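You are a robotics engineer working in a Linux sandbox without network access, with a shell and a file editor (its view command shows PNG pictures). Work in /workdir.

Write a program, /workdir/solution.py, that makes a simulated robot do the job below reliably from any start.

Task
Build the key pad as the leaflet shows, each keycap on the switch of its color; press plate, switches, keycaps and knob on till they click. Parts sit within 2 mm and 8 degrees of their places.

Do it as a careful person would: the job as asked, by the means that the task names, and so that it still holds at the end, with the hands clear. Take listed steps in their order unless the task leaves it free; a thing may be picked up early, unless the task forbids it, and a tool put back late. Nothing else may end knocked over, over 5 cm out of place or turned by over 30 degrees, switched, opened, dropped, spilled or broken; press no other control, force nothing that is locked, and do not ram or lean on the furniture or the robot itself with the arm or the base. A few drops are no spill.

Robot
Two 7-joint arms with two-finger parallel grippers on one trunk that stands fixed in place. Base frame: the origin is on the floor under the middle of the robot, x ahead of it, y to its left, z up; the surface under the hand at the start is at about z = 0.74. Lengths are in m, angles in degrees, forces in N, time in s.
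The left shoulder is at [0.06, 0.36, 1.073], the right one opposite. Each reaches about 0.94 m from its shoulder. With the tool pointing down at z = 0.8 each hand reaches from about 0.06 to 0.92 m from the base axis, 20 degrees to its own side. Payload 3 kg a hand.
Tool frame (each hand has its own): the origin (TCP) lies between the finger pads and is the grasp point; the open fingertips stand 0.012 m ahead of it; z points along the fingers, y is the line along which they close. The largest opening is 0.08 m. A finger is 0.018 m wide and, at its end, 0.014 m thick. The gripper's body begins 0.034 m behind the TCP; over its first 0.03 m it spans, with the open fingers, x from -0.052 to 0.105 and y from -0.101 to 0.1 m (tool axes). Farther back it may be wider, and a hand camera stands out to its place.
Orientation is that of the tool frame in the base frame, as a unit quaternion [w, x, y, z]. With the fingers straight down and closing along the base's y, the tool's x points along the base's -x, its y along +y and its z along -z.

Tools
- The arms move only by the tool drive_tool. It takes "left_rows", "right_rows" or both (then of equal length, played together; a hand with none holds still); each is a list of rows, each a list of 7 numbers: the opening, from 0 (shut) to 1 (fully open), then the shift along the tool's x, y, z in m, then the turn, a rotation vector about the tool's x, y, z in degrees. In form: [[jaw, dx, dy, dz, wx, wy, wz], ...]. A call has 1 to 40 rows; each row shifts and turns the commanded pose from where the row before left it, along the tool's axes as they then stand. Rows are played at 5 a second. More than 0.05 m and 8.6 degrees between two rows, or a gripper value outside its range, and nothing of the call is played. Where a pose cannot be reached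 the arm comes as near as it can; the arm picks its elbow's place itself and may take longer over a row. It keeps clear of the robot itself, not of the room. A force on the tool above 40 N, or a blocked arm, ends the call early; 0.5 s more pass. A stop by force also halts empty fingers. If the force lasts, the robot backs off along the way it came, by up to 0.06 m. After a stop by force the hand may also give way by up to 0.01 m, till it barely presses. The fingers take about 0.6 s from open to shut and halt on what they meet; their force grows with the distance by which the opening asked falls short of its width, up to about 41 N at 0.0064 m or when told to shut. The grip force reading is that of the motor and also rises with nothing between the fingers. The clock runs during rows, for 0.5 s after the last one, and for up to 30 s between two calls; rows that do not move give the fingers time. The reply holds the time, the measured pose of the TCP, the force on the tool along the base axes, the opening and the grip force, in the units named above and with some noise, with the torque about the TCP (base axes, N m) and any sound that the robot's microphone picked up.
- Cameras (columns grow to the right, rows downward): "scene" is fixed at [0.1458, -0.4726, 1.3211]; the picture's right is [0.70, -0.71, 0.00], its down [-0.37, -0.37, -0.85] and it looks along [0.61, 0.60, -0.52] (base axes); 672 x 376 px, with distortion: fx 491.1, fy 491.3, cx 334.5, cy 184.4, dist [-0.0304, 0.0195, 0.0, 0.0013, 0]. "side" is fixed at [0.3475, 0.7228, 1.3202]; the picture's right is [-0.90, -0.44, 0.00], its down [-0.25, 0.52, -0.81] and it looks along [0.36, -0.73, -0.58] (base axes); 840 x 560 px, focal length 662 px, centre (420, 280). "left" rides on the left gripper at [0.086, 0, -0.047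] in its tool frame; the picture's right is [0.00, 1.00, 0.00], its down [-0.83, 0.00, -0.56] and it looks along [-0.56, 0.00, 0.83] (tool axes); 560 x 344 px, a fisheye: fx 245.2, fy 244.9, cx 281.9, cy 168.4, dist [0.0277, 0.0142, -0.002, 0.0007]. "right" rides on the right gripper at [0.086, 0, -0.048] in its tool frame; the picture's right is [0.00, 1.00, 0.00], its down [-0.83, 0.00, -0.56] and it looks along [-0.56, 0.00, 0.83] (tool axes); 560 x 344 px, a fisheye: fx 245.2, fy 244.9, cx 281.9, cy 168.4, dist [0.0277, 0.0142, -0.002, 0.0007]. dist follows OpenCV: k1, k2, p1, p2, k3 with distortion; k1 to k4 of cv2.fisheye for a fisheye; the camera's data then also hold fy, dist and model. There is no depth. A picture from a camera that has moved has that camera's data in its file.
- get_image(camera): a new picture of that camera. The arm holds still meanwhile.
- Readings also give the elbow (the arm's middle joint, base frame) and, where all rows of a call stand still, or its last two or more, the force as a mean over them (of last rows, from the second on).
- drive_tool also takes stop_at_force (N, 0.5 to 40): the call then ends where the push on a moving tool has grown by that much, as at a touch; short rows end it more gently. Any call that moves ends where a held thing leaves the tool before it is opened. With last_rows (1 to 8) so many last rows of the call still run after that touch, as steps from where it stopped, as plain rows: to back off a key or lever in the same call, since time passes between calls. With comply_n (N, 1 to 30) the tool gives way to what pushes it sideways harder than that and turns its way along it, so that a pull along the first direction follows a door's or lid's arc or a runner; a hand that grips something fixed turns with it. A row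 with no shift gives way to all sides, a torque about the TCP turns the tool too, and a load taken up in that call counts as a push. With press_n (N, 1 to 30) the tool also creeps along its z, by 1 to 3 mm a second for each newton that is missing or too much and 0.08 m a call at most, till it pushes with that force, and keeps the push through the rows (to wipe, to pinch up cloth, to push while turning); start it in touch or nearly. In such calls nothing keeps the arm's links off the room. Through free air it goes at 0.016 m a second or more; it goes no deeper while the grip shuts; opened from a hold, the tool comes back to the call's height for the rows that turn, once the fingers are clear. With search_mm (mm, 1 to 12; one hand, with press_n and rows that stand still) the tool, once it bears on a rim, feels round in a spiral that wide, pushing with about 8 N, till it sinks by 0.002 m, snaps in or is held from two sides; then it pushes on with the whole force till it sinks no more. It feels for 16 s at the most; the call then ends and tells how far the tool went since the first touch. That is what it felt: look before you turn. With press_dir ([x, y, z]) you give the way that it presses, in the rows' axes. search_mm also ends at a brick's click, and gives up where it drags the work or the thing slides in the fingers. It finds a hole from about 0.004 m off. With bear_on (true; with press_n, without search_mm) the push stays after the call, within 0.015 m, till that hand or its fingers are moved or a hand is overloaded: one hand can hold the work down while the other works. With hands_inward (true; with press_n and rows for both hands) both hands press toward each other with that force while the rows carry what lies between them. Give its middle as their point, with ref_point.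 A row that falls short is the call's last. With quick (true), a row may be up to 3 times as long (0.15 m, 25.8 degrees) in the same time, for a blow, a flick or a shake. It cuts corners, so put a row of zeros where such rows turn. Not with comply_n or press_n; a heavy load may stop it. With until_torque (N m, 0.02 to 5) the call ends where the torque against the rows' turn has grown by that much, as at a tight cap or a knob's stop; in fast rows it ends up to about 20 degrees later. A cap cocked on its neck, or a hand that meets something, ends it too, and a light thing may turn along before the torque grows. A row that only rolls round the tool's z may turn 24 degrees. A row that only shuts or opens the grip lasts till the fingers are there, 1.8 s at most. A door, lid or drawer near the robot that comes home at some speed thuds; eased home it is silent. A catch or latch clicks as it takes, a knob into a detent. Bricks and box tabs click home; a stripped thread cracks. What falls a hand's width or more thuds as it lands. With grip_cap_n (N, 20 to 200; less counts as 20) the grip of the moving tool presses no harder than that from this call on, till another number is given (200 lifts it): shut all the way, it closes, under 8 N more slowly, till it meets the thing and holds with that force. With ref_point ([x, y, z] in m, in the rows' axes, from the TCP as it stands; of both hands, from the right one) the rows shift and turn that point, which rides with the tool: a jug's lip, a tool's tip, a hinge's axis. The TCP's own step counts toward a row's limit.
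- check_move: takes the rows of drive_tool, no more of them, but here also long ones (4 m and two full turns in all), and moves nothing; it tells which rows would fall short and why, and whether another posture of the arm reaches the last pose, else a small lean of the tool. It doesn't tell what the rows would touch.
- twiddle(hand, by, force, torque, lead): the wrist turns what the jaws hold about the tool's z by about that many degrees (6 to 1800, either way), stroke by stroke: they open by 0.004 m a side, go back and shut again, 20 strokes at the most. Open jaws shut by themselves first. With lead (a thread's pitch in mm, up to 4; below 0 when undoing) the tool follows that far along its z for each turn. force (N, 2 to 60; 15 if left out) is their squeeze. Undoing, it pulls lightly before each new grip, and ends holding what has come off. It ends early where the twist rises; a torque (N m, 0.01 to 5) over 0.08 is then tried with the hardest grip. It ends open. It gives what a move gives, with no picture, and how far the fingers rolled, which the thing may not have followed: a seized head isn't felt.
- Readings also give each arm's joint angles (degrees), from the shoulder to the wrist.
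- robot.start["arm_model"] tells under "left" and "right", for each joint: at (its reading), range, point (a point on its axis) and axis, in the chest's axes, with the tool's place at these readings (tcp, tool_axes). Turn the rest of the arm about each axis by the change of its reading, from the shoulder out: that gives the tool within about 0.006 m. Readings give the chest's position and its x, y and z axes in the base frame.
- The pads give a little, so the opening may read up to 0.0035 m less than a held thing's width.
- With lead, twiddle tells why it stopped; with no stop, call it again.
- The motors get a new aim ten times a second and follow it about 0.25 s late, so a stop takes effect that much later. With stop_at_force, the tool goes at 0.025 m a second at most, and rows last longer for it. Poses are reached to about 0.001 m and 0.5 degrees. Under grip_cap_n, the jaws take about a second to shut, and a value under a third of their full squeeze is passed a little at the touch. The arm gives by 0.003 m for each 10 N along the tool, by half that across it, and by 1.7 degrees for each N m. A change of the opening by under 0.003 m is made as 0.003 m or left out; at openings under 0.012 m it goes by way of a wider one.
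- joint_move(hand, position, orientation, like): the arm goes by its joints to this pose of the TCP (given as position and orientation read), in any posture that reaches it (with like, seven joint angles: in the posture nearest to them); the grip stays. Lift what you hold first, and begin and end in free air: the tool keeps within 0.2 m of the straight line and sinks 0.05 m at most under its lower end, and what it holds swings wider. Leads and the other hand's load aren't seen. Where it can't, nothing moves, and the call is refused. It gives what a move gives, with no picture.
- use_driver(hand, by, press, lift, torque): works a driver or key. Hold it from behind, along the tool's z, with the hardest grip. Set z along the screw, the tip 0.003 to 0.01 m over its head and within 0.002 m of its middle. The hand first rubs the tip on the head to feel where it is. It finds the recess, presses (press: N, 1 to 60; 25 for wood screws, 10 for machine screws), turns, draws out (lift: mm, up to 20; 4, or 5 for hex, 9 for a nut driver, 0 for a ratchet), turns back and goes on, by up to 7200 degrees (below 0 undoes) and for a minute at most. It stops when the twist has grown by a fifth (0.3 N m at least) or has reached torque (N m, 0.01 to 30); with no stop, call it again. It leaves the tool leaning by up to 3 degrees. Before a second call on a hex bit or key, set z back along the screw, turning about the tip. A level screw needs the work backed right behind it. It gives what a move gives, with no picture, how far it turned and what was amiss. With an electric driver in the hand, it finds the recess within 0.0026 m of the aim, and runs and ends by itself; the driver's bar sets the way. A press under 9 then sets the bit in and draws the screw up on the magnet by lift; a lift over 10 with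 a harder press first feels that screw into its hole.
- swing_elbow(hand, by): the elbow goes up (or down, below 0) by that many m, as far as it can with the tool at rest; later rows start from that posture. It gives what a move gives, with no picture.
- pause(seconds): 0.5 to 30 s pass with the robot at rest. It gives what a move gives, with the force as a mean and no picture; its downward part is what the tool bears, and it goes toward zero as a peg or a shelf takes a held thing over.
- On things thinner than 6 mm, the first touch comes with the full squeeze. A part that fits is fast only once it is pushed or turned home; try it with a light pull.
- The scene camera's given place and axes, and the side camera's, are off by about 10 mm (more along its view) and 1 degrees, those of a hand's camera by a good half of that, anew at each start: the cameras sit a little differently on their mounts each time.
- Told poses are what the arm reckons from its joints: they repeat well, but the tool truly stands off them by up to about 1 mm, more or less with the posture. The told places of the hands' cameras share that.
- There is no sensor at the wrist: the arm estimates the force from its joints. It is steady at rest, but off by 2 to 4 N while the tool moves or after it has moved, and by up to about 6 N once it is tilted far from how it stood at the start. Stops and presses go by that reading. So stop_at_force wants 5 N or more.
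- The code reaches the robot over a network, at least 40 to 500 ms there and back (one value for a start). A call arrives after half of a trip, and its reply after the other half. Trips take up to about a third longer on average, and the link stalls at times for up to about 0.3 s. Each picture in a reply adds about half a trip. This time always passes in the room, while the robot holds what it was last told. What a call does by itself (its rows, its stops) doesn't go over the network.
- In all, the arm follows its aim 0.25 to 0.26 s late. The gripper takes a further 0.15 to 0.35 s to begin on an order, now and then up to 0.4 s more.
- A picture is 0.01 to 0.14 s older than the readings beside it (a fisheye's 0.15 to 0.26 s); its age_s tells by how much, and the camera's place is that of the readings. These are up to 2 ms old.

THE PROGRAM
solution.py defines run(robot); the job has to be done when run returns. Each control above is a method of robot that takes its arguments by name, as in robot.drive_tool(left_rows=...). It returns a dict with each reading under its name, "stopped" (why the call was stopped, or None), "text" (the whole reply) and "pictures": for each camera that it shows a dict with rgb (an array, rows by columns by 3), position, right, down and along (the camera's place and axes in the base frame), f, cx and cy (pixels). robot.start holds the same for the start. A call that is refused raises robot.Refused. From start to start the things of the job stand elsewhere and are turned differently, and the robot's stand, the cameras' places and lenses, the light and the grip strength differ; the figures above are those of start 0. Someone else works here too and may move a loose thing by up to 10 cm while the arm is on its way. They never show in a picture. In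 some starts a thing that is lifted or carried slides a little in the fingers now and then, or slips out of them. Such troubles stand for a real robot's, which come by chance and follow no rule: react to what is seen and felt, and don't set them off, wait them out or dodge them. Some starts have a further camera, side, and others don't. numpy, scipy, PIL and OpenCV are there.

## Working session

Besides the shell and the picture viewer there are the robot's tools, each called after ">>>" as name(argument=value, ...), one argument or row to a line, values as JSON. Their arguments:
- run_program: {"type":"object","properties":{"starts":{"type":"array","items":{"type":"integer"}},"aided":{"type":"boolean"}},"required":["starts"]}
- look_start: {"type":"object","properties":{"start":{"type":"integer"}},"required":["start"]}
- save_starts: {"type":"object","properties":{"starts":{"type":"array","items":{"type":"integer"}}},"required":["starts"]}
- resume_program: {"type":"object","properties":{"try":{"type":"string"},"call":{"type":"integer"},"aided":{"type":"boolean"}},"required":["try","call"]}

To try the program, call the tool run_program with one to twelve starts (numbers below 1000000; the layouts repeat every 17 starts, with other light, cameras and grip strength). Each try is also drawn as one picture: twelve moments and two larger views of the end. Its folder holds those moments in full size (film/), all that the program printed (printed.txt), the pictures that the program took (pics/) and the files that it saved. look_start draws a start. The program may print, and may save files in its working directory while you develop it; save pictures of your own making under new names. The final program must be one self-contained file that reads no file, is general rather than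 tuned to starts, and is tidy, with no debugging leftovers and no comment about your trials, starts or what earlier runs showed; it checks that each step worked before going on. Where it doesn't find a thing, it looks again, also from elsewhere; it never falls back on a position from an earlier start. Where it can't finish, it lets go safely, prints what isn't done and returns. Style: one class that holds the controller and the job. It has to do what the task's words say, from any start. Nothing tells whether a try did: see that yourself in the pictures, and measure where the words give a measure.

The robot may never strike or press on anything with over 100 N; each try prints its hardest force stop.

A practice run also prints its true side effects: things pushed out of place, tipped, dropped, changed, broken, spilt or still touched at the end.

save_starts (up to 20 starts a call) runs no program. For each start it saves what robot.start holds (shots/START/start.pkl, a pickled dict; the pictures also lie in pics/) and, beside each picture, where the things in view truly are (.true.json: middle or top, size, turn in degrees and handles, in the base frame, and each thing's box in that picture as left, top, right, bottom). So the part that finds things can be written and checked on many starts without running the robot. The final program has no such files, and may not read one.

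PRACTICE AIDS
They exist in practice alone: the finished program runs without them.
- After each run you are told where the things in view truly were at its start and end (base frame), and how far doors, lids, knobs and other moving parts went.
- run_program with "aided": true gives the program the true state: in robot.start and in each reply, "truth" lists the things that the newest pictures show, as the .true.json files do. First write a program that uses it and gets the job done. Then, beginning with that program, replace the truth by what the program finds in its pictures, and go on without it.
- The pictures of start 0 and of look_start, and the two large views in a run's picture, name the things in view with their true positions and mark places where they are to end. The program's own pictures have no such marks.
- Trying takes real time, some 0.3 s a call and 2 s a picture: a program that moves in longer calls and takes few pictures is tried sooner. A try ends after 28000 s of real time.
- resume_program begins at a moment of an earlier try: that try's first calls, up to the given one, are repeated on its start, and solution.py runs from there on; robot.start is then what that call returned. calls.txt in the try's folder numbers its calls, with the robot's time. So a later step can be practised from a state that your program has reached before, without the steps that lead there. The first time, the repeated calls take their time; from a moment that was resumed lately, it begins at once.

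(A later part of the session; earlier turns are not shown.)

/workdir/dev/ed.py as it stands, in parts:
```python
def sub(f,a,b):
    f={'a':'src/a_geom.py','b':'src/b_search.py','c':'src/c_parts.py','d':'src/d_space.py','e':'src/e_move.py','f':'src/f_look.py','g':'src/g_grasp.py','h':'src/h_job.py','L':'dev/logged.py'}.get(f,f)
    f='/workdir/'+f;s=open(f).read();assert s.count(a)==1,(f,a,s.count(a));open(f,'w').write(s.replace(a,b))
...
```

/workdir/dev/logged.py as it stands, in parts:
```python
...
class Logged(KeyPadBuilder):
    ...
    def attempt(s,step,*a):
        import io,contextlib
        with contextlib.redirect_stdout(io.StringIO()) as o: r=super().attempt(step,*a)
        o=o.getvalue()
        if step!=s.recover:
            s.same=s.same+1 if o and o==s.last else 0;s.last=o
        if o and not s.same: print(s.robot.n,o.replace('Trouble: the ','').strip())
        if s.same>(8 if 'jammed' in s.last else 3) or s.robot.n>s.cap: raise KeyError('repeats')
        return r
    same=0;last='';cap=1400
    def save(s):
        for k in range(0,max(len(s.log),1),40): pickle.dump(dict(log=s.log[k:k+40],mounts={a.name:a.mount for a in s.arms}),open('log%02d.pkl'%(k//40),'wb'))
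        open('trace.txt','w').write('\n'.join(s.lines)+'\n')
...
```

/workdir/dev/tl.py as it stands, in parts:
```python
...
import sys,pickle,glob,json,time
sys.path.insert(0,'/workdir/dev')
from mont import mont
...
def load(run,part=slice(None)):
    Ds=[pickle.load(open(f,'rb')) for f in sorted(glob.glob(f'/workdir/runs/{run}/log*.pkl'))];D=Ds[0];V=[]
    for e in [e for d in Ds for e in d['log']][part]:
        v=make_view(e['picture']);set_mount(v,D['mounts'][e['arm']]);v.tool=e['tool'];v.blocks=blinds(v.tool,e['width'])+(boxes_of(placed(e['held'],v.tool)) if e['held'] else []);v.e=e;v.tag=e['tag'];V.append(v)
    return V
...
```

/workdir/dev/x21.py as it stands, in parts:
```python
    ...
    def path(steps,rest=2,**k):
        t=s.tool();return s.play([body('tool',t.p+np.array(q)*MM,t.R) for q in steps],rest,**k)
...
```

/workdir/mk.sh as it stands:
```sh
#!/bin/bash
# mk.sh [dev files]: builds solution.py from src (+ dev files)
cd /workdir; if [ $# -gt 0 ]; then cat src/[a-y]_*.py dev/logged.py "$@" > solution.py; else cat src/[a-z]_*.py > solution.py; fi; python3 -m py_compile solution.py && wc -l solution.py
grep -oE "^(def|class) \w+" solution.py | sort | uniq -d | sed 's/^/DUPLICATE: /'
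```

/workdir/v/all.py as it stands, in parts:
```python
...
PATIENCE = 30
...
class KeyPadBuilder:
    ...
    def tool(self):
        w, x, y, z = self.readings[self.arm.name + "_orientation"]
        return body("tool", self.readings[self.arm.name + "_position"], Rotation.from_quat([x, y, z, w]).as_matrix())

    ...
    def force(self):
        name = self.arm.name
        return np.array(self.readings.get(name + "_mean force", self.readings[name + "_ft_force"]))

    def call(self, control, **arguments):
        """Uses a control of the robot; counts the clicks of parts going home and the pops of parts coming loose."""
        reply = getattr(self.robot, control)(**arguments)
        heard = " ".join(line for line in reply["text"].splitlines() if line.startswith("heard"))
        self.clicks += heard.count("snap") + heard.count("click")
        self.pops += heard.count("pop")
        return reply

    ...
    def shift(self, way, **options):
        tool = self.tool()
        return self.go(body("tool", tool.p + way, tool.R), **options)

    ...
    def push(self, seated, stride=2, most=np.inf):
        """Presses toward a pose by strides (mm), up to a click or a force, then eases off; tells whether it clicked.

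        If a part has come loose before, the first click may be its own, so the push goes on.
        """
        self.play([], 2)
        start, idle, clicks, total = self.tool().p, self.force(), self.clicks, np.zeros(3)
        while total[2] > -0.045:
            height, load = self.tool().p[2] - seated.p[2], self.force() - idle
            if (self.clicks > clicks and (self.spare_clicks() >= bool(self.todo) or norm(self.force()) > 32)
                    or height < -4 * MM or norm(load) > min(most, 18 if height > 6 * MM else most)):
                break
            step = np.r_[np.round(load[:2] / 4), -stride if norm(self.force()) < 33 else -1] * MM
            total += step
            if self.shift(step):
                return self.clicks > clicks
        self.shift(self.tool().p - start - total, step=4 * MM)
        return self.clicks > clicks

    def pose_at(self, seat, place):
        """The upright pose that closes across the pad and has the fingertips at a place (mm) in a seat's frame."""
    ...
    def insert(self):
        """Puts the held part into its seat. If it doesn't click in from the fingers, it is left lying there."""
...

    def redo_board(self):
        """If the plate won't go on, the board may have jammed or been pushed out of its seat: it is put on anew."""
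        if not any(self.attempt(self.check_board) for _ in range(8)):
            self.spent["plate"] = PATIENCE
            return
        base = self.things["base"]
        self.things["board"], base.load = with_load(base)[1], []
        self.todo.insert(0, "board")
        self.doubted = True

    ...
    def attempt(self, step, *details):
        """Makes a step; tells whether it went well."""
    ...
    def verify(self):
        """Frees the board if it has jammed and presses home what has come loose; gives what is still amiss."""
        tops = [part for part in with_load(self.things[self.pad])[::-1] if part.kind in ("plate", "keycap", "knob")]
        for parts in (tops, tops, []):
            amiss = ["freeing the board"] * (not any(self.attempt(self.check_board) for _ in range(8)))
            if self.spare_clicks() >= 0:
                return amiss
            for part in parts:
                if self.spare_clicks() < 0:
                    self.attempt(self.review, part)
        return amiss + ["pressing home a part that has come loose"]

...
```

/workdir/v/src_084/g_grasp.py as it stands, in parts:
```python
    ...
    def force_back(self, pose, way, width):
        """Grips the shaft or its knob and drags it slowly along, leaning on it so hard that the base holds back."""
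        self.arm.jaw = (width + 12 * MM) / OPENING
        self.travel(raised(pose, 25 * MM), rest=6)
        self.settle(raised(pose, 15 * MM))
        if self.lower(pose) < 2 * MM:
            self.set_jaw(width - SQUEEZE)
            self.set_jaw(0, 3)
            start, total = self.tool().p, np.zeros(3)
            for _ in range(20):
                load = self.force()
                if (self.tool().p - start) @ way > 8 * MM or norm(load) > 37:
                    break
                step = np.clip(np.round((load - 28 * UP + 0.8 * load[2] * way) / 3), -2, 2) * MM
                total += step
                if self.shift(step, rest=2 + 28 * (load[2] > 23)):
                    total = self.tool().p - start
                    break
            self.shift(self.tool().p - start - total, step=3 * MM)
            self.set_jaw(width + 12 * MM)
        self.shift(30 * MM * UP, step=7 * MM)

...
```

```bash
cd /workdir; for r in 084_start41 084_start46; do echo == $r; awk '$1>760' runs/$r/trace.txt | grep -E "heard|> review|> insert|> press |< pick|above" | sed -E 's/ +/ /g' | cut -c1-130 | grep -v "> press" ; done
```

```text
== 084_start41
 772 125 1612 < pick None <orange keycap [ 1.76 0. 16.04] y-90.0 t172.1 s0.00> (0.1s)
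 790 128 1646 < pick None <orange keycap [ 0.32 0. 14.5 ] y-90.0 t179.8 s0.00> (0.1s)
 790 128 1646 > insert []
 811 129 1687 . r 0 [ 679.7 -153.1 786.9] F [-0.8 -1.6 1.1] w19.0 ['heard: pop'] 
 830 131 1724 . r 1 [ 680.6 -148.1 793.5] F [-3.8 -2.9 16.4] w0.0 ['heard: snap'] 
 908 141 1899 < pick None <knob [ 6.95 0.01 19.86] y-162.9 t151.8 s0.00> (0.1s)
 927 144 1936 < pick None <knob [-0.65 -0.02 18.4 ] y-134.9 t179.8 s0.00> (0.1s)
 927 144 1936 > insert []
 945 145 1967 . r 1 [ 740. -167.9 787. ] F [-0.1 -0.6 12.4] w19.9 ['heard: snap'] 
1138 159 2449 > review [<red keycap [-39. 15. 6.6] y-0.0 t0.0 s0.00>]
1163 161 2487 > review [<yellow keycap [-13. 15. 6.6] y-0.0 t0.0 s0.00>]
1190 163 2528 > review [<blue keycap [13. 15. 6.6] y-0.0 t0.0 s0.00>]
1216 165 2568 > review [<green keycap [-39. -15. 6.6] y-0.0 t0.0 s0.00>]
1233 167 2595 . r 1 [ 632.5 -120.7 793.2] F [-5.9 -1.2 21.4] w0.0 ['heard: snap'] 
1236 167 2599 . r 1 [ 632.3 -120.6 793.1] F [-3.2 -0.7 31.1] w0.0 ['heard: pop'] 
1239 167 2605 > review [<purple keycap [ 13. -15. 6.6] y-0.0 t0.0 s0.00>]
1263 169 2642 > review [<orange keycap [-13. -15. 6.6] y-0.0 t0.0 s0.00>]
1288 171 2680 > review [<knob [46. -0. 4.] y-0.0 t0.0 s0.00>]
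1319 175 2728 > review [<red keycap [-39. 15. 6.6] y-0.0 t0.0 s0.00>]
1346 177 2769 > review [<yellow keycap [-13. 15. 6.6] y-0.0 t0.0 s0.00>]
1372 179 2808 > review [<blue keycap [13. 15. 6.6] y-0.0 t0.0 s0.00>]
1399 181 2849 > review [<green keycap [-39. -15. 6.6] y-0.0 t0.0 s0.00>]
== 084_start46
 796 122 1527 < pick None <purple keycap [ 2.86 -0. 16.23] y-90.0 t164.8 s0.00> (0.1s)
 814 125 1557 < pick None <purple keycap [ 0.04 0. 14.6 ] y-90.0 t179.8 s0.00> (0.1s)
 814 125 1557 > insert []
 827 126 1575 . r 1 [ 682.9 -120.4 784.7] F [-4.4 -2.9 18.6] w16.9 ['heard: snap'] 
 830 126 1581 . r 5 [ 682.6 -119.6 813.1] F [-0.6 0. -0.6] w18.5 ['heard: pop'] 
 909 137 1767 < pick None <orange keycap [ 3.76 -0. 17.68] y90.0 t152.1 s0.00> (0.1s)
 933 140 1815 < pick None <orange keycap [-0.08 -0. 14.3 ] y-90.0 t179.9 s0.00> (0.1s)
 933 140 1815 > insert []
 954 141 1850 . r 1 [ 707.6 -110. 785.2] F [-4.2 -5.3 19.8] w16.7 ['heard: snap'] 
 956 141 1854 . r 0 [ 707.4 -109.9 786.6] F [-1.8 -1.2 0.4] w18.7 ['heard: pop'] 
1007 148 1970 < pick None <knob [ 4.33 -0.01 19.46] y-104.8 t164.8 s0.00> (0.1s)
1029 151 2005 < pick None <knob [-0.12 -0.01 17.9 ] y-149.9 t179.7 s0.00> (0.1s)
1029 151 2005 > insert []
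1047 152 2031 . r 1 [ 651.6 -141.9 783. ] F [ 1.5 -0.5 10.2] w20.0 ['heard: snap'] 
1262 168 2614 > review [<red keycap [-39. 15. 6.6] y-0.0 t0.0 s0.00>]
1288 170 2646 > review [<yellow keycap [-13. 15. 6.6] y-0.0 t0.0 s0.00>]
1313 172 2677 > review [<blue keycap [13. 15. 6.6] y-0.0 t0.0 s0.00>]
1340 174 2709 > review [<green keycap [-39. -15. 6.6] y-0.0 t0.0 s0.00>]
1369 176 2744 > review [<purple keycap [ 13. -15. 6.6] y-0.0 t0.0 s0.00>]
1393 178 2773 > review [<orange keycap [-13. -15. 6.6] y-0.0 t0.0 s0.00>]
1408 180 2791 . r 1 [747.7 -99.4 793.5] F [-2. -1.6 20.8] w0.0 ['heard: snap'] 
1409 180 2792 . r 1 [747.5 -99.9 792.5] F [-2.6 -3.2 22.5] w0.0 ['heard: snap'] 
```

```bash
cd /workdir; cat dev/ed.py; cat > v/e1.py <<'E'
import sys;sys.path.insert(0,'/workdir/dev')
from ed import *
sub('g','''                if self.shift(step):
                    total = self.tool().p - start
                    break
                if self.force()[2] > 25:
                    self.readings = self.call("pause", seconds=25)
''','''                if self.shift(step, rest=2 + 28 * (load[2] > 23)):
                    total = self.tool().p - start
                    break
''')
sub('h','''    def redo_board(self):''','''    def free_board(self):
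        """Works on a jammed board till it lies right; tells whether it does."""
        while self.spent["jam"] < PATIENCE / 2:
            if self.attempt(self.check_board):
                return True
            self.spent["jam"] += 1
        return False

    def redo_board(self):''')
sub('h','''        if not any(self.attempt(self.check_board) for _ in range(8)):
''','''        if not self.free_board():
''')
sub('h','''(not any(self.attempt(self.check_board) for _ in range(8)))''','''(not self.free_board())''')
sub('L',"cap=1400","cap=2300")
sub('L',"(8 if 'jammed' in s.last else 3)","(16 if 'jammed' in s.last else 5)")
E
python3 v/e1.py; ./mk.sh dev/x20.py; cat src/f_look.py
```

```text
def sub(f,a,b):
    f={'a':'src/a_geom.py','b':'src/b_search.py','c':'src/c_parts.py','d':'src/d_space.py','e':'src/e_move.py','f':'src/f_look.py','g':'src/g_grasp.py','h':'src/h_job.py','L':'dev/logged.py'}.get(f,f)
    f='/workdir/'+f;s=open(f).read();assert s.count(a)==1,(f,a,s.count(a));open(f,'w').write(s.replace(a,b))
def between(f,a,b,new):
    f={'a':'src/a_geom.py','b':'src/b_search.py','c':'src/c_parts.py','d':'src/d_space.py','e':'src/e_move.py','f':'src/f_look.py','g':'src/g_grasp.py','h':'src/h_job.py','L':'dev/logged.py'}.get(f,f)
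    f='/workdir/'+f;s=open(f).read();i=s.index(a);j=s.index(b,i+1) if b else len(s);open(f,'w').write(s[:i]+new+s[j:])
2110 solution.py

    # ------------------------------------------------------------------------ looking

    def hand_view(self, picture):
        view, tool = make_view(picture), self.tool()
        set_mount(view, self.arm.mount)
        view.tool, view.blocks = tool, blinds(tool, self.width()) + self.held_boxes(tool)
        self.arm.view = view
        return view

    def look(self):
        return self.hand_view(self.call("get_image", camera=self.arm.name)["pictures"][self.arm.name])

    def would_see(self, pose, points):
        """The share of the points that the hand's camera would show from a pose."""
        view = Record(**vars(self.arm.view))
        camera = placed(relative(body("camera", view.p, view.R), view.tool), pose)
        view.p, view.R = camera.p, camera.R
        blocks = blinds(pose, self.width()) + self.held_boxes(pose)
        return np.mean(in_picture(view, project(view, points), 12) & ~hidden(view.p, points, blocks))

    def view(self, point, at, yaw=None, lean=(0, 0, 0)):
        """Takes a picture with a point at a place (mm) in the tool's frame, or as near to that as can be."""
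        yaw = yaw_and_lean(self.tool().R)[0] if yaw is None else yaw
        obstacles, inward = self.obstacles(), unit((self.arm.shoulder - point) * [1, 1, 0])
        points = ring(point, 12, 0, 6)[0]
        swings = (0, 15, -15, 30, -30, 60, -60, 90, -90, 135, -135, 180)
        changes = product(swings, (0, 10, 20, 40, 70), (0, 15, 30, 50, 80, 120))
        for swing, up, back in sorted(changes, key=lambda change: abs(change[0]) + change[1] * 1.5 + change[2] * 1.2):
            R = pointing(yaw + swing) @ turn(np.radians(lean))
            pose = body("tool", point - R @ np.array(at) * MM + (up * UP + back * inward) * MM, R)
            if self.is_free(pose, obstacles) and self.would_see(pose, points) == 1:
                self.travel(pose)
                return self.look()
        raise RuntimeError("there is no place to look from")

    def others(self, *but):
        """The things that can hide part of another."""
        return [part for name, thing in self.things.items() if name not in but and name != "table"
                for part in with_load(thing) if part.kind not in HEART or part.score or part is not thing]

    def survey(self):
        """Finds the leaflet, the trays and the large parts in the first pictures."""
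        pictures = self.robot.start["pictures"]
        views = [make_view(pictures[name]) for name in self.fixed_cameras]
        for self.arm in self.arms:
            views.append(self.hand_view(pictures[self.arm.name]))
        for kind in ("leaflet", "base", "board", "plate"):
            self.things[kind] = search_room(kind, views)[0]
        first, *rest = search_room("tray", views)
        second = next(tray for tray in rest if norm(tray.p - first.p) > 0.12)
        self.things["right tray"], self.things["left tray"] = sorted((first, second), key=lambda tray: tray.p[1])
        self.builder, self.helper = sorted(self.arms, key=lambda arm: norm(arm.shoulder - self.things["base"].p))
        self.arm = self.helper
        self.use(self.builder)

    def survey_again(self, name):
        """Looks all over the table for a large thing that has been lost, with every camera that shows it."""
        thing, views = self.things[name], []
        for aside in (0, 0.35):
            place = ROOM[0] + [0, aside * self.arm.side + self.chance.uniform(-0.08, 0.08), 0]
            views.append(self.view(place, (20, 0, 250), heading(place - self.arm.shoulder)))
        views += [make_view(self.call("get_image", camera=camera)["pictures"][camera]) for camera in self.fixed_cameras]
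        taken = [other for other in self.things.values() if other.kind == thing.kind and other is not thing]
        thing.p[:2] = next((match for match in search_room(thing.kind, views)
                            if all(norm(match.p - other.p) > 0.12 for other in taken)), thing).p[:2]

    def match(self, name, view, span):
        """The pose of a large thing that lies within a span of where it was, or None."""
        old, table = self.things[name], self.things["table"].p[2]
        levels = ([0] if old.kind not in FITS else [FITS[name].seat] if name == self.pad
                  else np.array([4, 16, 28, 40]) * MM)
        thing = max((search(old.kind, view, [*old.p[:2], table + level], (span, span), 2 * MM)[0] for level in levels),
                    key=lambda m: m.score)
        if old.kind == "base" and thing.R[:, 0] @ old.R[:, 0] < 0:
            thing.R = thing.R @ rot("z", 180)
        thing.load, likeness = old.load, thing.score
        lean = 6 if old.kind in ("board", "plate") else 1
        fit([thing], [view], (8, 8, 8, lean, lean, 4), self.others(name), (12, 8, 5, 3, 2))
        return thing if likeness > 0.5 and thing.score > 0.5 else None

    def track(self, name, views, slack=(3, 3, 2, 1, 1, 2)):
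        """Refines the pose of a large thing; tells whether the views bear it out."""
        thing = copy(self.things[name])
        fit([thing], views, slack, self.others(name), (8, 5, 3, 2, 1.5))
        if thing.score < 0.62 or thing.edges < 20:
            return False
        self.things[name] = thing
        return True

    def sight(self, name, at, yaw):
        """Gets a large thing into view. If it isn't where it was, it is looked for from higher up, then all over."""
        for height in (180, 300, 0):
            view = self.view(self.things[name].p, at, yaw)
            thing = self.match(name, view, 0.11)
            if thing and norm(thing.p - self.things[name].p) > 30 * MM:
                self.things[name] = thing
                view = self.view(thing.p, at, yaw)
                thing = self.match(name, view, 0.03)
            if thing:
                self.things[name] = thing
                return view
            if height:
                view = self.view(self.things[name].p, (20, at[1], height), yaw + height / 4)
                self.things[name] = self.match(name, view, height * MM) or self.things[name]
        self.survey_again(name)
        raise RuntimeError(f"the {name} is not where it was")

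    def locate(self, name, yaw):
        """Measures the pose of a large thing from two sides."""
        views = [self.sight(name, (10, 35, 85), yaw)]
        views.append(self.view(self.things[name].p, (10, -35, 85), yaw))
        if not self.track(name, views, (3, 3, 3, 3, 3, 2)):
            raise RuntimeError(f"the views of the {name} don't agree")
        return views

    def calibrate(self, name):
        """Finds how the hand's camera sits on its mount, from views all round the plate or a tray."""
        arm, height = self.arm, 75 if name == "plate" else 115
        arm.mount[:], yaw = 0, heading(self.things[name].p - arm.shoulder)
        views = [self.sight(name, (25, 0, height) if name == "plate" else (-10, 0, 160), yaw)]
        rough = self.things[name]
        for swing, aside, lean in ((20, 0, (0, 0, 0)), (75, 70, (0, 0, 0)), (75, -70, (0, 0, 0)), (110, 0, (18, 0, 0)),
                                   (180, -60, (0, 0, 0)), (180, 60, (0, 0, 0)), (140, 0, (-18, -15, 0))):
            views.append(self.view(rough.p, (25, aside, height), yaw - arm.side * swing, lean))
        for swing in (0, 90):
            thing, arm.mount[:] = body(rough.kind, rough.p, rough.R @ rot("z", swing)), 0
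            for count in range(1, len(views) + 1):
                set_mount(views[count - 1], arm.mount)
                fit([thing], views[:count], (8, 8, 8, 3, 3, 4), self.others(name), (16, 12, 8, 5, 3, 2, 1.5), arm.mount)
            if thing.score > 0.85:
                self.things[name] = thing
                return views
        raise RuntimeError(f"the views of the {name} don't agree")

    def read_leaflet(self):
        """Learns from the leaflet which colour goes where."""
        for height, aside in ((110, 0), (150, 30), (90, -30)):
            old = self.things["leaflet"]
            panel = old.p + old.R @ on_leaflet(np.zeros((1, 3)))[0]
            view = self.view(panel, (-20, aside, height), yaw_of(old.R) + 90)
            leaflet = search("leaflet", view, old.p, (0.11, 0.11), 2 * MM)[0]
            self.colours = colours_on(leaflet, view)
            if leaflet.score > 0.75 and self.colours:
                self.things["leaflet"] = leaflet
                self.track("leaflet", [view], (5, 5, 0.5, 0.1, 0.1, 3))
                return
        raise RuntimeError("the leaflet could not be read")

    def seeds(self, views, middle, span, large):
        """Places round a point where a small part may be, by colour (None for the knob)."""
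        seeds, cell = {colour: [] for colour in [*HUES, None]}, 1.3 * MM
        for level in (10, 18, 26, 34, 44):
            centre = np.array([*middle[:2], self.things["table"].p[2] + level * MM])
            if level > 18 and all(norm(thing.p - centre) > span + 0.08 for thing in large if thing.kind in FITS or
                                  thing.kind == "base"):
                break
            layouts = [(view, *lay_out(view, centre, span, cell, large)) for view in views]
            for colour in seeds:
                # A switch that lies on its head shows little of its colour.
                least = 0.1 if self.todo[0] == f"{colour} switch" else 0.3
                if colour or level > 10:
                    seeds[colour] += [(strength, centre + [*where * cell, 0 if colour else -8 * MM])
                                      for where, strength in spots(colour, layouts, cell, least)]
        return {colour: [seed for _, seed in sorted(found, key=lambda spot: -spot[0])[:8]]
                for colour, found in seeds.items()}

    def is_likely(self, part, fixed):
        """Whether a small part fits its views well enough and lies on something, not in it."""
        knob, lying = part.kind == "knob", tilt_of(part.R) % 135 > 45
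        if (part.score < 0.5 or part.cover < 0.3 + 0.1 * knob or part.worth < 1.05 + 0.1 * knob
                or knob and lying and self.todo[0] != "knob"):
            return False
        if any(norm(heart(part) - heart(other)) < 5.5 * MM for other in with_load(self.things[self.pad])
               if other.kind in HEART):
            return False
        walls = stack(boxes_of(self.things["table"], *(other for other in fixed if other.kind != "board" or lying)))
        return (clearance(boxes_of(raised(part, 5 * MM)), walls) > -3 * MM
                and clearance(boxes_of(part), self.obstacles(part.name)) < 6 * MM)

    def follow_tray(self, name, views, span):
        """Keeps up with a tray, which may have been moved."""
        old, slack = self.things[name], (4, 4, 0.5, 0.1, 0.1, 2)
        if not self.track(name, views, slack):
            self.things[name] = self.match(name, views[-1], min(span, 0.11)) or old
            if not self.track(name, views, slack):
                self.things[name] = old

    def scan(self, views, middle, span):
        """Notes the loose small parts that some views show round a point; gives their names."""
        for arm in self.arms:
            if norm(self.things[arm.name + " tray"].p - middle) < span + 0.15:
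                self.follow_tray(arm.name + " tray", views, span)
        loose = [thing for thing in self.things.values() if thing.kind in HEART]
        fixed, found = self.others(*(thing.name for thing in loose)), []
        # A keycap may hide its own switch.
        shown = [part for part in fixed if part.kind != "switch" or self.todo[0] != f"{part.colour} keycap"]
        for colour, seeds in self.seeds(views, middle, span, shown).items():
            for seed in [heart(old) for old in loose if old.colour == colour and norm(old.p - middle) < span] + seeds:
                sure = [part for part in shown if part.kind in HEART] + [part for part in found if part.worth > 1.4]
                if any(in_line(part, seed, views) for part in sure if colour in (None, part.colour)):
                    continue
                part = identify(colour, seed, views, shown + [other for other in found if other.colour != colour])
                if part and part.name not in [other.name for other in fixed] and self.is_likely(part, shown):
                    rivals = [other.name for other in found if other.name == part.name or other.colour == colour
                              and (in_line(other, heart(part), views) or in_line(part, heart(other), views))]
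                    if all(other.worth < part.worth for other in found if other.name in rivals):
                        found = [other for other in found if other.name not in rivals] + [part]
        for old in loose:
            if any(norm(heart(old) - heart(part)) < 12 * MM for part in found):
                del self.things[old.name]
        for part in found:
            flat = body(part.kind, part.p, rot("z", yaw_of(part.R)), part.colour)
            fit([flat], views, (1, 1, 1, 0, 0, 3), shown + [other for other in found if other is not part], (3, 2, 1.5))
            self.things[part.name] = flat if tilt_of(part.R) < 20 and flat.score > part.score - 0.12 else part
        return [part.name for part in found]

    def inspect(self, name, yaw):
        """Looks closely at where a part is thought to be; gives the views if it is there."""
        point = heart(self.things[name])
        views = [self.view(point, at, yaw) for at in ((50, 45, 50), (25, -40, 50))]
        if name not in self.scan(views, point, 55 * MM):
            return None
        return views if norm(heart(self.things[name]) - point) < 15 * MM else self.inspect(name, yaw)

    def hunt(self, name):
        """Looks for a small part: first round where it was, then all over the table."""
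        start = self.things.get(name, self.things[self.helper.name + " tray"]).p * [1, 1, 0] + TABLE * UP
        places = [np.array([x, y, TABLE]) for x in (0.45, 0.64, 0.83) for y in np.arange(-0.5, 0.51, 0.2)]
        for place in [start] + sorted(places, key=lambda place: norm(place - start)):
            self.engage(min(self.arms, key=lambda arm: norm(arm.shoulder - place) - 0.08 * (arm is self.arm)))
            yaw = heading(place - self.arm.shoulder) + self.chance.uniform(-15, 15)
            try:
                views = [self.view(place, (-15, aside, 130), yaw + swing)
                         for aside, swing in ((50, 0), (-50, 0), (0, -90 * self.arm.side))]
            except RuntimeError:
                continue
            if name in self.scan(views, place, 0.17) and self.inspect(name, yaw):
                return
        self.spent[name] += PATIENCE / 4
        raise RuntimeError(f"the {name} is not to be found")

    def engage(self, arm):
        """Lets an arm work; before its first task the helper gets to know its camera and the small parts."""
        self.use(arm)
        if arm.level is None:
            name = arm.name + " tray"
            views = self.calibrate(name)
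            arm.level = self.things["table"].p[2] = self.things[name].p[2]
            self.scan(views, self.things[name].p, 0.2)
```

>>> run_program(
  starts=[47,48,49,50,51,52,53,54,55,56],
)

```text
start 47: the program ran to its end; ended at 1868 s after 866 calls; force stops 0; side effects: none; picture: runs/087_start47/film.png
truly, at the start (base frame, m): pad base middle [0.698, -0.241, 0.754], turned 159.0 degrees; pad circuit board middle [0.651, -0.433, 0.766], turned 173.0 degrees; switch plate middle [0.759, -0.415, 0.757], turned 91.0 degrees; red switch middle [0.789, -0.028, 0.752], turned 178.0 degrees; yellow switch middle [0.785, 0.025, 0.752], turned 90.0 degrees; blue switch middle [0.598, -0.101, 0.748], turned -38.0 degrees; green switch middle [0.696, -0.013, 0.752], turned -177.0 degrees; orange switch middle [0.755, -0.068, 0.752], turned -66.0 degrees; purple switch middle [0.748, 0.069, 0.752], turned 2.0 degrees; red keycap middle [0.638, -0.026, 0.749], turned 72.0 degrees; yellow keycap middle [0.625, 0.057, 0.749], turned -94.0 degrees; blue keycap middle [0.638, -0.063, 0.749], turned 90.0 degrees; green keycap middle [0.79, 0.061, 0.749], turned -155.0 degrees; orange keycap middle [0.797, -0.072, 0.749], turned -21.0 degrees; purple keycap middle [0.686, -0.063, 0.749], turned 90.0 degrees; volume knob middle [0.749, -0.021, 0.752], turned -176.0 degrees
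truly, at the end (base frame, m): pad base middle [0.704, -0.244, 0.754], turned 160.0 degrees; pad circuit board middle [0.704, -0.244, 0.77], turned -20.0 degrees; switch plate middle [0.704, -0.244, 0.763], turned -20.0 degrees; red switch middle [0.672, -0.216, 0.768], turned 70.0 degrees; yellow switch middle [0.697, -0.225, 0.768], turned -20.0 degrees; blue switch middle [0.721, -0.234, 0.768], turned -20.0 degrees; green switch middle [0.662, -0.244, 0.768], turned 70.0 degrees; orange switch middle [0.686, -0.253, 0.768], turned 159.0 degrees; purple switch middle [0.711, -0.263, 0.768], turned -111.0 degrees; red keycap middle [0.672, -0.216, 0.776], turned -21.0 degrees; yellow keycap middle [0.697, -0.225, 0.776], turned -110.0 degrees; blue keycap middle [0.721, -0.234, 0.776], turned -20.0 degrees; green keycap middle [0.662, -0.244, 0.776], turned -110.0 degrees; orange keycap middle [0.686, -0.253, 0.776], turned -112.0 degrees; purple keycap middle [0.711, -0.263, 0.776], turned 70.0 degrees; volume knob middle [0.747, -0.26, 0.778], turned 101.0 degrees
The key pad is built.
calls 866 pictures 130 t 1868.0 todo []

start 48: the program ran to its end; ended at 1999 s after 877 calls; force stops 0; side effects: none; picture: runs/087_start48/film.png
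truly, at the start (base frame, m): pad base middle [0.613, -0.122, 0.754], turned -83.0 degrees; pad circuit board middle [0.61, -0.29, 0.767], turned -60.0 degrees; switch plate middle [0.705, -0.315, 0.757], turned 90.0 degrees; red switch middle [0.594, 0.165, 0.752], turned -25.0 degrees; yellow switch middle [0.592, 0.122, 0.752], turned 56.0 degrees; blue switch middle [0.687, 0.125, 0.752], turned 90.0 degrees; green switch middle [0.612, 0.031, 0.752], turned -24.0 degrees; orange switch middle [0.775, 0.051, 0.748], turned 76.0 degrees; purple switch middle [0.776, 0.118, 0.749], turned -122.0 degrees; red keycap middle [0.776, 0.083, 0.745], turned -4.0 degrees; yellow keycap middle [0.719, 0.168, 0.749], turned 50.0 degrees; blue keycap middle [0.703, 0.034, 0.749], turned 30.0 degrees; green keycap middle [0.602, 0.07, 0.749], turned -31.0 degrees; orange keycap middle [0.646, 0.159, 0.749], turned -154.0 degrees; purple keycap middle [0.663, 0.078, 0.749], turned -13.0 degrees; volume knob middle [0.726, 0.116, 0.752], turned -136.0 degrees
truly, at the end (base frame, m): pad base middle [0.613, -0.122, 0.754], turned -83.0 degrees; pad circuit board middle [0.612, -0.122, 0.77], turned 97.0 degrees; switch plate middle [0.613, -0.122, 0.763], turned 97.0 degrees; red switch middle [0.602, -0.163, 0.768], turned 7.0 degrees; yellow switch middle [0.599, -0.137, 0.768], turned 97.0 degrees; blue switch middle [0.596, -0.111, 0.768], turned 97.0 degrees; green switch middle [0.632, -0.159, 0.768], turned 7.0 degrees; orange switch middle [0.629, -0.133, 0.768], turned 97.0 degrees; purple switch middle [0.626, -0.107, 0.768], turned -83.0 degrees; red keycap middle [0.602, -0.163, 0.776], turned 7.0 degrees; yellow keycap middle [0.599, -0.137, 0.776], turned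 96.0 degrees; blue keycap middle [0.596, -0.111, 0.776], turned 6.0 degrees; green keycap middle [0.632, -0.159, 0.776], turned -173.0 degrees; orange keycap middle [0.629, -0.133, 0.776], turned -174.0 degrees; purple keycap middle [0.626, -0.107, 0.776], turned -83.0 degrees; volume knob middle [0.607, -0.076, 0.778], turned -136.0 degrees
22 views of the plate don't agree.
122 plate has slipped out of the fingers.
139 Trouble: it is not plain to see how the plate is held.
169 Trouble: it is not plain to see how the plate is held.
The key pad is built.
calls 877 pictures 158 t 1999.0 todo []

start 49: the program ran to its end; ended at 1856 s after 945 calls; force stops 0; side effects: none; picture: runs/087_start49/film.png
truly, at the start (base frame, m): pad base middle [0.701, 0.12, 0.754], turned -111.0 degrees; pad circuit board middle [0.74, 0.315, 0.768], turned -90.0 degrees; switch plate middle [0.645, 0.315, 0.757], turned -90.0 degrees; red switch middle [0.738, -0.12, 0.752], turned -62.0 degrees; yellow switch middle [0.784, -0.13, 0.752], turned -5.0 degrees; blue switch middle [0.806, -0.01, 0.749], turned 34.0 degrees; green switch middle [0.599, -0.131, 0.752], turned 138.0 degrees; orange switch middle [0.699, -0.076, 0.752], turned -179.0 degrees; purple switch middle [0.701, 0.006, 0.749], turned -133.0 degrees; red keycap middle [0.771, -0.153, 0.749], turned -178.0 degrees; yellow keycap middle [0.773, -0.085, 0.749], turned -22.0 degrees; blue keycap middle [0.697, -0.127, 0.749], turned 86.0 degrees; green keycap middle [0.762, -0.022, 0.749], turned 0.0 degrees; orange keycap middle [0.745, -0.158, 0.749], turned 74.0 degrees; purple keycap middle [0.657, -0.117, 0.749], turned 108.0 degrees; volume knob middle [0.568, -0.076, 0.748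], turned -26.0 degrees
truly, at the end (base frame, m): pad base middle [0.702, 0.117, 0.754], turned -110.0 degrees; pad circuit board middle [0.702, 0.116, 0.77], turned -110.0 degrees; switch plate middle [0.702, 0.117, 0.763], turned -110.0 degrees; red switch middle [0.73, 0.148, 0.768], turned -110.0 degrees; yellow switch middle [0.72, 0.124, 0.768], turned -20.0 degrees; blue switch middle [0.711, 0.099, 0.768], turned 160.0 degrees; green switch middle [0.701, 0.159, 0.768], turned 160.0 degrees; orange switch middle [0.692, 0.134, 0.768], turned 160.0 degrees; purple switch middle [0.683, 0.11, 0.768], turned -111.0 degrees; red keycap middle [0.73, 0.148, 0.776], turned 160.0 degrees; yellow keycap middle [0.72, 0.124, 0.776], turned -20.0 degrees; blue keycap middle [0.711, 0.099, 0.776], turned 69.0 degrees; green keycap middle [0.701, 0.159, 0.776], turned 69.0 degrees; orange keycap middle [0.692, 0.134, 0.776], turned 69.0 degrees; purple keycap middle [0.683, 0.11, 0.776], turned 159.0 degrees; volume knob middle [0.686, 0.073, 0.778], turned -126.0 degrees
371 green switch is not where it was.
The key pad is built.
calls 945 pictures 142 t 1855.7 todo []

start 50: the program ran to its end; ended at 1661 s after 742 calls; force stops 0; side effects: none; picture: runs/087_start50/film.png
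truly, at the start (base frame, m): pad base middle [0.669, -0.141, 0.754], turned -172.0 degrees; pad circuit board middle [0.591, -0.442, 0.765], turned 26.0 degrees; switch plate middle [0.703, -0.369, 0.757], turned 87.0 degrees; red switch middle [0.657, 0.069, 0.752], turned -11.0 degrees; yellow switch middle [0.545, 0.089, 0.749], turned -105.0 degrees; blue switch middle [0.739, 0.032, 0.752], turned 36.0 degrees; green switch middle [0.622, 0.117, 0.752], turned -77.0 degrees; orange switch middle [0.701, -0.025, 0.752], turned -42.0 degrees; purple switch middle [0.718, 0.145, 0.749], turned 106.0 degrees; red keycap middle [0.603, 0.065, 0.749], turned -5.0 degrees; yellow keycap middle [0.741, 0.077, 0.749], turned 21.0 degrees; blue keycap middle [0.631, 0.025, 0.749], turned -61.0 degrees; green keycap middle [0.64, -0.028, 0.749], turned -38.0 degrees; orange keycap middle [0.658, 0.119, 0.749], turned 72.0 degrees; purple keycap middle [0.545, 0.011, 0.745], turned -1.0 degrees; volume knob middle [0.695, 0.078, 0.752], turned -107.0 degrees
truly, at the end (base frame, m): pad base middle [0.671, -0.141, 0.754], turned -171.0 degrees; pad circuit board middle [0.671, -0.141, 0.77], turned -171.0 degrees; switch plate middle [0.671, -0.141, 0.763], turned -171.0 degrees; red switch middle [0.712, -0.149, 0.768], turned -171.0 degrees; yellow switch middle [0.686, -0.153, 0.768], turned -171.0 degrees; blue switch middle [0.66, -0.157, 0.768], turned 9.0 degrees; green switch middle [0.707, -0.12, 0.768], turned -81.0 degrees; orange switch middle [0.681, -0.124, 0.768], turned -81.0 degrees; purple switch middle [0.656, -0.128, 0.768], turned 9.0 degrees; red keycap middle [0.712, -0.149, 0.776], turned -81.0 degrees; yellow keycap middle [0.686, -0.153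, 0.776], turned -82.0 degrees; blue keycap middle [0.66, -0.157, 0.776], turned -171.0 degrees; green keycap middle [0.707, -0.12, 0.776], turned 9.0 degrees; orange keycap middle [0.681, -0.124, 0.776], turned 8.0 degrees; purple keycap middle [0.656, -0.128, 0.776], turned 9.0 degrees; volume knob middle [0.626, -0.148, 0.778], turned -164.0 degrees
The key pad is built.
calls 742 pictures 114 t 1661.0 todo []

start 51: the program ran to its end; ended at 2059 s after 853 calls; force stops 0; side effects: none; picture: runs/087_start51/film.png
truly, at the start (base frame, m): pad base middle [0.651, 0.103, 0.754], turned -152.0 degrees; pad circuit board middle [0.734, 0.304, 0.768], turned -105.0 degrees; switch plate middle [0.643, 0.329, 0.757], turned -105.0 degrees; red switch middle [0.648, -0.072, 0.752], turned 47.0 degrees; yellow switch middle [0.737, -0.028, 0.752], turned -27.0 degrees; blue switch middle [0.882, -0.189, 0.748], turned 142.0 degrees; green switch middle [0.65, -0.033, 0.752], turned -176.0 degrees; orange switch middle [0.684, -0.037, 0.752], turned -94.0 degrees; purple switch middle [0.574, -0.118, 0.748], turned -18.0 degrees; red keycap middle [0.76, -0.09, 0.749], turned 170.0 degrees; yellow keycap middle [0.762, -0.125, 0.749], turned -90.0 degrees; blue keycap middle [0.736, -0.167, 0.749], turned 76.0 degrees; green keycap middle [0.662, -0.123, 0.749], turned -113.0 degrees; orange keycap middle [0.647, -0.166, 0.749], turned 104.0 degrees; purple keycap middle [0.722, -0.124, 0.749], turned -35.0 degrees; volume knob middle [0.616, -0.126, 0.752], turned -19.0 degrees
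truly, at the end (base frame, m): pad base middle [0.65, 0.1, 0.754], turned -150.0 degrees; pad circuit board middle [0.651, 0.1, 0.77], turned -150.0 degrees; switch plate middle [0.65, 0.1, 0.763], turned -150.0 degrees; red switch middle [0.692, 0.106, 0.768], turned -60.0 degrees; yellow switch middle [0.669, 0.093, 0.768], turned -150.0 degrees; blue switch middle [0.646, 0.081, 0.768], turned 120.0 degrees; green switch middle [0.677, 0.132, 0.768], turned 30.0 degrees; orange switch middle [0.654, 0.119, 0.768], turned -150.0 degrees; purple switch middle [0.632, 0.107, 0.768], turned -60.0 degrees; red keycap middle [0.692, 0.106, 0.776], turned 120.0 degrees; yellow keycap middle [0.669, 0.093, 0.776], turned -60.0 degrees; blue keycap middle [0.646, 0.081, 0.776], turned 29.0 degrees; green keycap middle [0.677, 0.132, 0.776], turned -61.0 degrees; orange keycap middle [0.654, 0.119, 0.776], turned -150.0 degrees; purple keycap middle [0.632, 0.107, 0.776], turned 29.0 degrees; volume knob middle [0.611, 0.077, 0.778], turned -2.0 degrees
The key pad is built.
calls 853 pictures 145 t 2058.9 todo []

start 52: the program ran to its end; ended at 1850 s after 909 calls; force stops 0; side effects: none; picture: runs/087_start52/film.png
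truly, at the start (base frame, m): pad base middle [0.735, -0.081, 0.754], turned -10.0 degrees; pad circuit board middle [0.626, -0.395, 0.765], turned 86.0 degrees; switch plate middle [0.745, -0.33, 0.757], turned 86.0 degrees; red switch middle [0.722, 0.029, 0.752], turned 130.0 degrees; yellow switch middle [0.8, 0.136, 0.752], turned 57.0 degrees; blue switch middle [0.748, 0.153, 0.752], turned -152.0 degrees; green switch middle [0.785, 0.037, 0.752], turned 90.0 degrees; orange switch middle [0.791, 0.172, 0.752], turned 42.0 degrees; purple switch middle [0.785, 0.081, 0.752], turned 90.0 degrees; red keycap middle [0.699, 0.084, 0.749], turned 31.0 degrees; yellow keycap middle [0.638, 0.125, 0.749], turned 90.0 degrees; blue keycap middle [0.638, 0.037, 0.749], turned 90.0 degrees; green keycap middle [0.638, 0.081, 0.749], turned 90.0 degrees; orange keycap middle [0.631, 0.165, 0.749], turned 70.0 degrees; purple keycap middle [0.73, -0.005, 0.745], turned -93.0 degrees; volume knob middle [0.698, 0.153, 0.752], turned 107.0 degrees
truly, at the end (base frame, m): pad base middle [0.733, -0.081, 0.754], turned -10.0 degrees; pad circuit board middle [0.732, -0.081, 0.77], turned -10.0 degrees; switch plate middle [0.733, -0.081, 0.763], turned -10.0 degrees; red switch middle [0.697, -0.06, 0.768], turned -10.0 degrees; yellow switch middle [0.723, -0.064, 0.768], turned -10.0 degrees; blue switch middle [0.748, -0.069, 0.768], turned 80.0 degrees; green switch middle [0.692, -0.089, 0.768], turned -10.0 degrees; orange switch middle [0.717, -0.094, 0.768], turned -10.0 degrees; purple switch middle [0.743, -0.098, 0.768], turned -10.0 degrees; red keycap middle [0.697, -0.06, 0.776], turned -100.0 degrees; yellow keycap middle [0.723, -0.064, 0.776],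 turned 80.0 degrees; blue keycap middle [0.748, -0.069, 0.776], turned -100.0 degrees; green keycap middle [0.692, -0.089, 0.776], turned -10.0 degrees; orange keycap middle [0.717, -0.094, 0.776], turned -11.0 degrees; purple keycap middle [0.743, -0.098, 0.776], turned -100.0 degrees; volume knob middle [0.778, -0.089, 0.778], turned 46.0 degrees
The key pad is built.
calls 909 pictures 138 t 1850.3 todo []

start 53: the program ran to its end; ended at 2355 s after 1072 calls; force stops 1, the hardest at 40 N; side effects: none; picture: runs/087_start53/film.png
truly, at the start (base frame, m): pad base middle [0.667, 0.123, 0.754], turned -30.0 degrees; pad circuit board middle [0.745, 0.308, 0.767], turned 49.0 degrees; switch plate middle [0.64, 0.329, 0.757], turned -91.0 degrees; red switch middle [0.8, 0.004, 0.748], turned -34.0 degrees; yellow switch middle [0.639, -0.155, 0.752], turned 155.0 degrees; blue switch middle [0.805, -0.185, 0.748], turned 155.0 degrees; green switch middle [0.595, -0.055, 0.752], turned 2.0 degrees; orange switch middle [0.606, -0.104, 0.752], turned 84.0 degrees; purple switch middle [0.72, -0.129, 0.752], turned 122.0 degrees; red keycap middle [0.602, -0.155, 0.749], turned -9.0 degrees; yellow keycap middle [0.776, -0.144, 0.749], turned 27.0 degrees; blue keycap middle [0.781, -0.038, 0.749], turned 0.0 degrees; green keycap middle [0.659, -0.033, 0.749], turned -125.0 degrees; orange keycap middle [0.808, -0.087, 0.745], turned -3.0 degrees; purple keycap middle [0.725, -0.048, 0.749], turned 89.0 degrees; volume knob middle [0.657, -0.108, 0.752], turned -114.0 degrees
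truly, at the end (base frame, m): pad base middle [0.653, 0.129, 0.754], turned -32.0 degrees; pad circuit board middle [0.653, 0.129, 0.77], turned -32.0 degrees; switch plate middle [0.653, 0.129, 0.763], turned -32.0 degrees; red switch middle [0.628, 0.162, 0.768], turned 58.0 degrees; yellow switch middle [0.65, 0.148, 0.768], turned 148.0 degrees; blue switch middle [0.672, 0.135, 0.768], turned -122.0 degrees; green switch middle [0.612, 0.137, 0.768], turned 58.0 degrees; orange switch middle [0.634, 0.123, 0.768], turned 148.0 degrees; purple switch middle [0.656, 0.109, 0.768], turned 148.0 degrees; red keycap middle [0.628, 0.162, 0.776], turned -32.0 degrees; yellow keycap middle [0.65, 0.148, 0.776], turned 58.0 degrees; blue keycap middle [0.672, 0.135, 0.776], turned 58.0 degrees; green keycap middle [0.612, 0.137, 0.776], turned -121.0 degrees; orange keycap middle [0.634, 0.123, 0.776], turned 60.0 degrees; purple keycap middle [0.656, 0.109, 0.776], turned 58.0 degrees; volume knob middle [0.692, 0.105, 0.778], turned -66.0 degrees
118 plate doesn't click in.
150 plate doesn't go in.
255 220 board has jammed off its place.
296 plate has slipped out of the fingers.
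The key pad is built.
calls 1072 pictures 162 t 2354.8 todo []

start 54: the program ran to its end; ended at 1415 s after 613 calls; force stops 1, the hardest at 706 N; side effects: none; picture: runs/087_start54/film.png
truly, at the start (base frame, m): pad base middle [0.72, 0.118, 0.754], turned -87.0 degrees; pad circuit board middle [0.746, 0.308, 0.768], turned -92.0 degrees; switch plate middle [0.651, 0.311, 0.757], turned -92.0 degrees; red switch middle [0.607, -0.064, 0.752], turned 87.0 degrees; yellow switch middle [0.615, -0.125, 0.752], turned -90.0 degrees; blue switch middle [0.658, -0.161, 0.752], turned -8.0 degrees; green switch middle [0.646, -0.045, 0.752], turned -38.0 degrees; orange switch middle [0.684, 0.009, 0.748], turned 90.0 degrees; purple switch middle [0.615, -0.081, 0.752], turned -90.0 degrees; red keycap middle [0.608, -0.156, 0.749], turned -7.0 degrees; yellow keycap middle [0.685, -0.082, 0.749], turned 14.0 degrees; blue keycap middle [0.739, -0.026, 0.749], turned 11.0 degrees; green keycap middle [0.722, -0.096, 0.749], turned 85.0 degrees; orange keycap middle [0.677, -0.126, 0.749], turned -29.0 degrees; purple keycap middle [0.68, -0.045, 0.749], turned -165.0 degrees; volume knob middle [0.733, -0.162, 0.752], turned 115.0 degrees
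truly, at the end (base frame, m): pad base middle [0.721, 0.123, 0.754], turned -86.0 degrees; pad circuit board middle [0.721, 0.121, 0.769], turned -86.0 degrees; switch plate middle [0.721, 0.123, 0.763], turned -86.0 degrees; red switch middle [0.733, 0.163, 0.768], turned 94.0 degrees; yellow switch middle [0.6, 0.086, 0.748], turned -62.0 degrees; blue switch middle [0.658, -0.161, 0.752], turned -8.0 degrees; green switch middle [0.646, -0.045, 0.752], turned -38.0 degrees; orange switch middle [0.684, 0.009, 0.748], turned 90.0 degrees; purple switch middle [0.615, -0.081, 0.752], turned -90.0 degrees; red keycap middle [0.608, -0.156, 0.749], turned -7.0 degrees; yellow keycap middle [0.685, -0.082, 0.749], turned 14.0 degrees; blue keycap middle [0.739, -0.026, 0.749], turned 11.0 degrees; green keycap middle [0.722, -0.096, 0.749], turned 85.0 degrees; orange keycap middle [0.677, -0.126, 0.749], turned -29.0 degrees; purple keycap middle [0.68, -0.045, 0.749], turned -165.0 degrees; volume knob middle [0.733, -0.162, 0.752], turned 115.0 degrees
178 yellow switch has slipped out of the fingers.
204 yellow switch is not where it was.
265 yellow switch is not where it was.
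301 fingers have not taken hold of the yellow switch.
326 yellow switch is not where it was.
537 yellow switch is not to be found.
Not done: yellow switch, blue switch, green switch, orange switch, purple switch, red keycap, yellow keycap, blue keycap, green keycap, purple keycap, orange keycap, knob.
calls 613 pictures 173 t 1414.8 todo ['yellow switch']

start 55: the program ran to its end; ended at 1304 s after 641 calls; force stops 0; side effects: none; picture: runs/087_start55/film.png
truly, at the start (base frame, m): pad base middle [0.637, -0.224, 0.754], turned 172.0 degrees; pad circuit board middle [0.61, -0.404, 0.768], turned 89.0 degrees; switch plate middle [0.705, -0.405, 0.757], turned 89.0 degrees; red switch middle [0.75, -0.026, 0.752], turned -5.0 degrees; yellow switch middle [0.735, 0.025, 0.752], turned 90.0 degrees; blue switch middle [0.703, -0.002, 0.752], turned 122.0 degrees; green switch middle [0.735, -0.063, 0.752], turned 90.0 degrees; orange switch middle [0.774, -0.098, 0.748], turned -127.0 degrees; purple switch middle [0.593, 0.073, 0.752], turned 162.0 degrees; red keycap middle [0.663, 0.003, 0.749], turned -123.0 degrees; yellow keycap middle [0.717, 0.07, 0.749], turned -1.0 degrees; blue keycap middle [0.645, 0.07, 0.749], turned 163.0 degrees; green keycap middle [0.678, -0.036, 0.749], turned 24.0 degrees; orange keycap middle [0.604, 0.037, 0.749], turned -150.0 degrees; purple keycap middle [0.741, -0.109, 0.745], turned -85.0 degrees; volume knob middle [0.601, -0.024, 0.752], turned -14.0 degrees
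truly, at the end (base frame, m): pad base middle [0.637, -0.219, 0.754], turned 172.0 degrees; pad circuit board middle [0.636, -0.218, 0.77], turned -8.0 degrees; switch plate middle [0.637, -0.219, 0.763], turned -8.0 degrees; red switch middle [0.6, -0.198, 0.768], turned -98.0 degrees; yellow switch middle [0.626, -0.202, 0.768], turned -8.0 degrees; blue switch middle [0.652, -0.206, 0.768], turned 82.0 degrees; green switch middle [0.596, -0.228, 0.768], turned -9.0 degrees; orange switch middle [0.622, -0.232, 0.768], turned 82.0 degrees; purple switch middle [0.648, -0.235, 0.768], turned 82.0 degrees; red keycap middle [0.6, -0.198, 0.776], turned 172.0 degrees; yellow keycap middle [0.626, -0.202, 0.776], turned -98.0 degrees; blue keycap middle [0.652, -0.206, 0.776], turned 82.0 degrees; green keycap middle [0.596, -0.228, 0.776], turned -8.0 degrees; orange keycap middle [0.622, -0.232, 0.776], turned 82.0 degrees; purple keycap middle [0.648, -0.235, 0.776], turned -98.0 degrees; volume knob middle [0.682, -0.225, 0.778], turned -83.0 degrees
The key pad is built.
calls 641 pictures 107 t 1304.3 todo []

start 56: the program ran to its end; ended at 1872 s after 910 calls; force stops 0; side effects: none; picture: runs/087_start56/film.png
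truly, at the start (base frame, m): pad base middle [0.648, -0.075, 0.754], turned 101.0 degrees; pad circuit board middle [0.608, -0.315, 0.768], turned 104.0 degrees; switch plate middle [0.705, -0.265, 0.757], turned 90.0 degrees; red switch middle [0.676, 0.07, 0.752], turned 165.0 degrees; yellow switch middle [0.674, 0.117, 0.752], turned -164.0 degrees; blue switch middle [0.751, 0.065, 0.752], turned -179.0 degrees; green switch middle [0.593, 0.214, 0.752], turned -110.0 degrees; orange switch middle [0.603, 0.044, 0.748], turned 26.0 degrees; purple switch middle [0.752, 0.102, 0.752], turned 146.0 degrees; red keycap middle [0.714, 0.072, 0.749], turned 95.0 degrees; yellow keycap middle [0.588, 0.175, 0.749], turned 90.0 degrees; blue keycap middle [0.635, 0.039, 0.745], turned -155.0 degrees; green keycap middle [0.588, 0.131, 0.749], turned 90.0 degrees; orange keycap middle [0.636, 0.175, 0.749], turned 90.0 degrees; purple keycap middle [0.578, 0.093, 0.749], turned 46.0 degrees; volume knob middle [0.66, 0.213, 0.752], turned 90.0 degrees
truly, at the end (base frame, m): pad base middle [0.645, -0.078, 0.754], turned 99.0 degrees; pad circuit board middle [0.645, -0.078, 0.77], turned 99.0 degrees; switch plate middle [0.645, -0.078, 0.763], turned 99.0 degrees; red switch middle [0.636, -0.119, 0.768], turned -171.0 degrees; yellow switch middle [0.632, -0.093, 0.768], turned -171.0 degrees; blue switch middle [0.628, -0.068, 0.768], turned -81.0 degrees; green switch middle [0.666, -0.114, 0.768], turned -81.0 degrees; orange switch middle [0.662, -0.089, 0.768], turned 9.0 degrees; purple switch middle [0.658, -0.063, 0.768], turned -171.0 degrees; red keycap middle [0.636, -0.119, 0.776], turned 99.0 degrees; yellow keycap middle [0.632, -0.093, 0.776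], turned 99.0 degrees; blue keycap middle [0.628, -0.068, 0.776], turned -171.0 degrees; green keycap middle [0.666, -0.114, 0.776], turned 99.0 degrees; orange keycap middle [0.662, -0.089, 0.776], turned 100.0 degrees; purple keycap middle [0.658, -0.063, 0.776], turned -81.0 degrees; volume knob middle [0.637, -0.032, 0.778], turned 79.0 degrees
The key pad is built.
calls 910 pictures 139 t 1872.0 todo []
```

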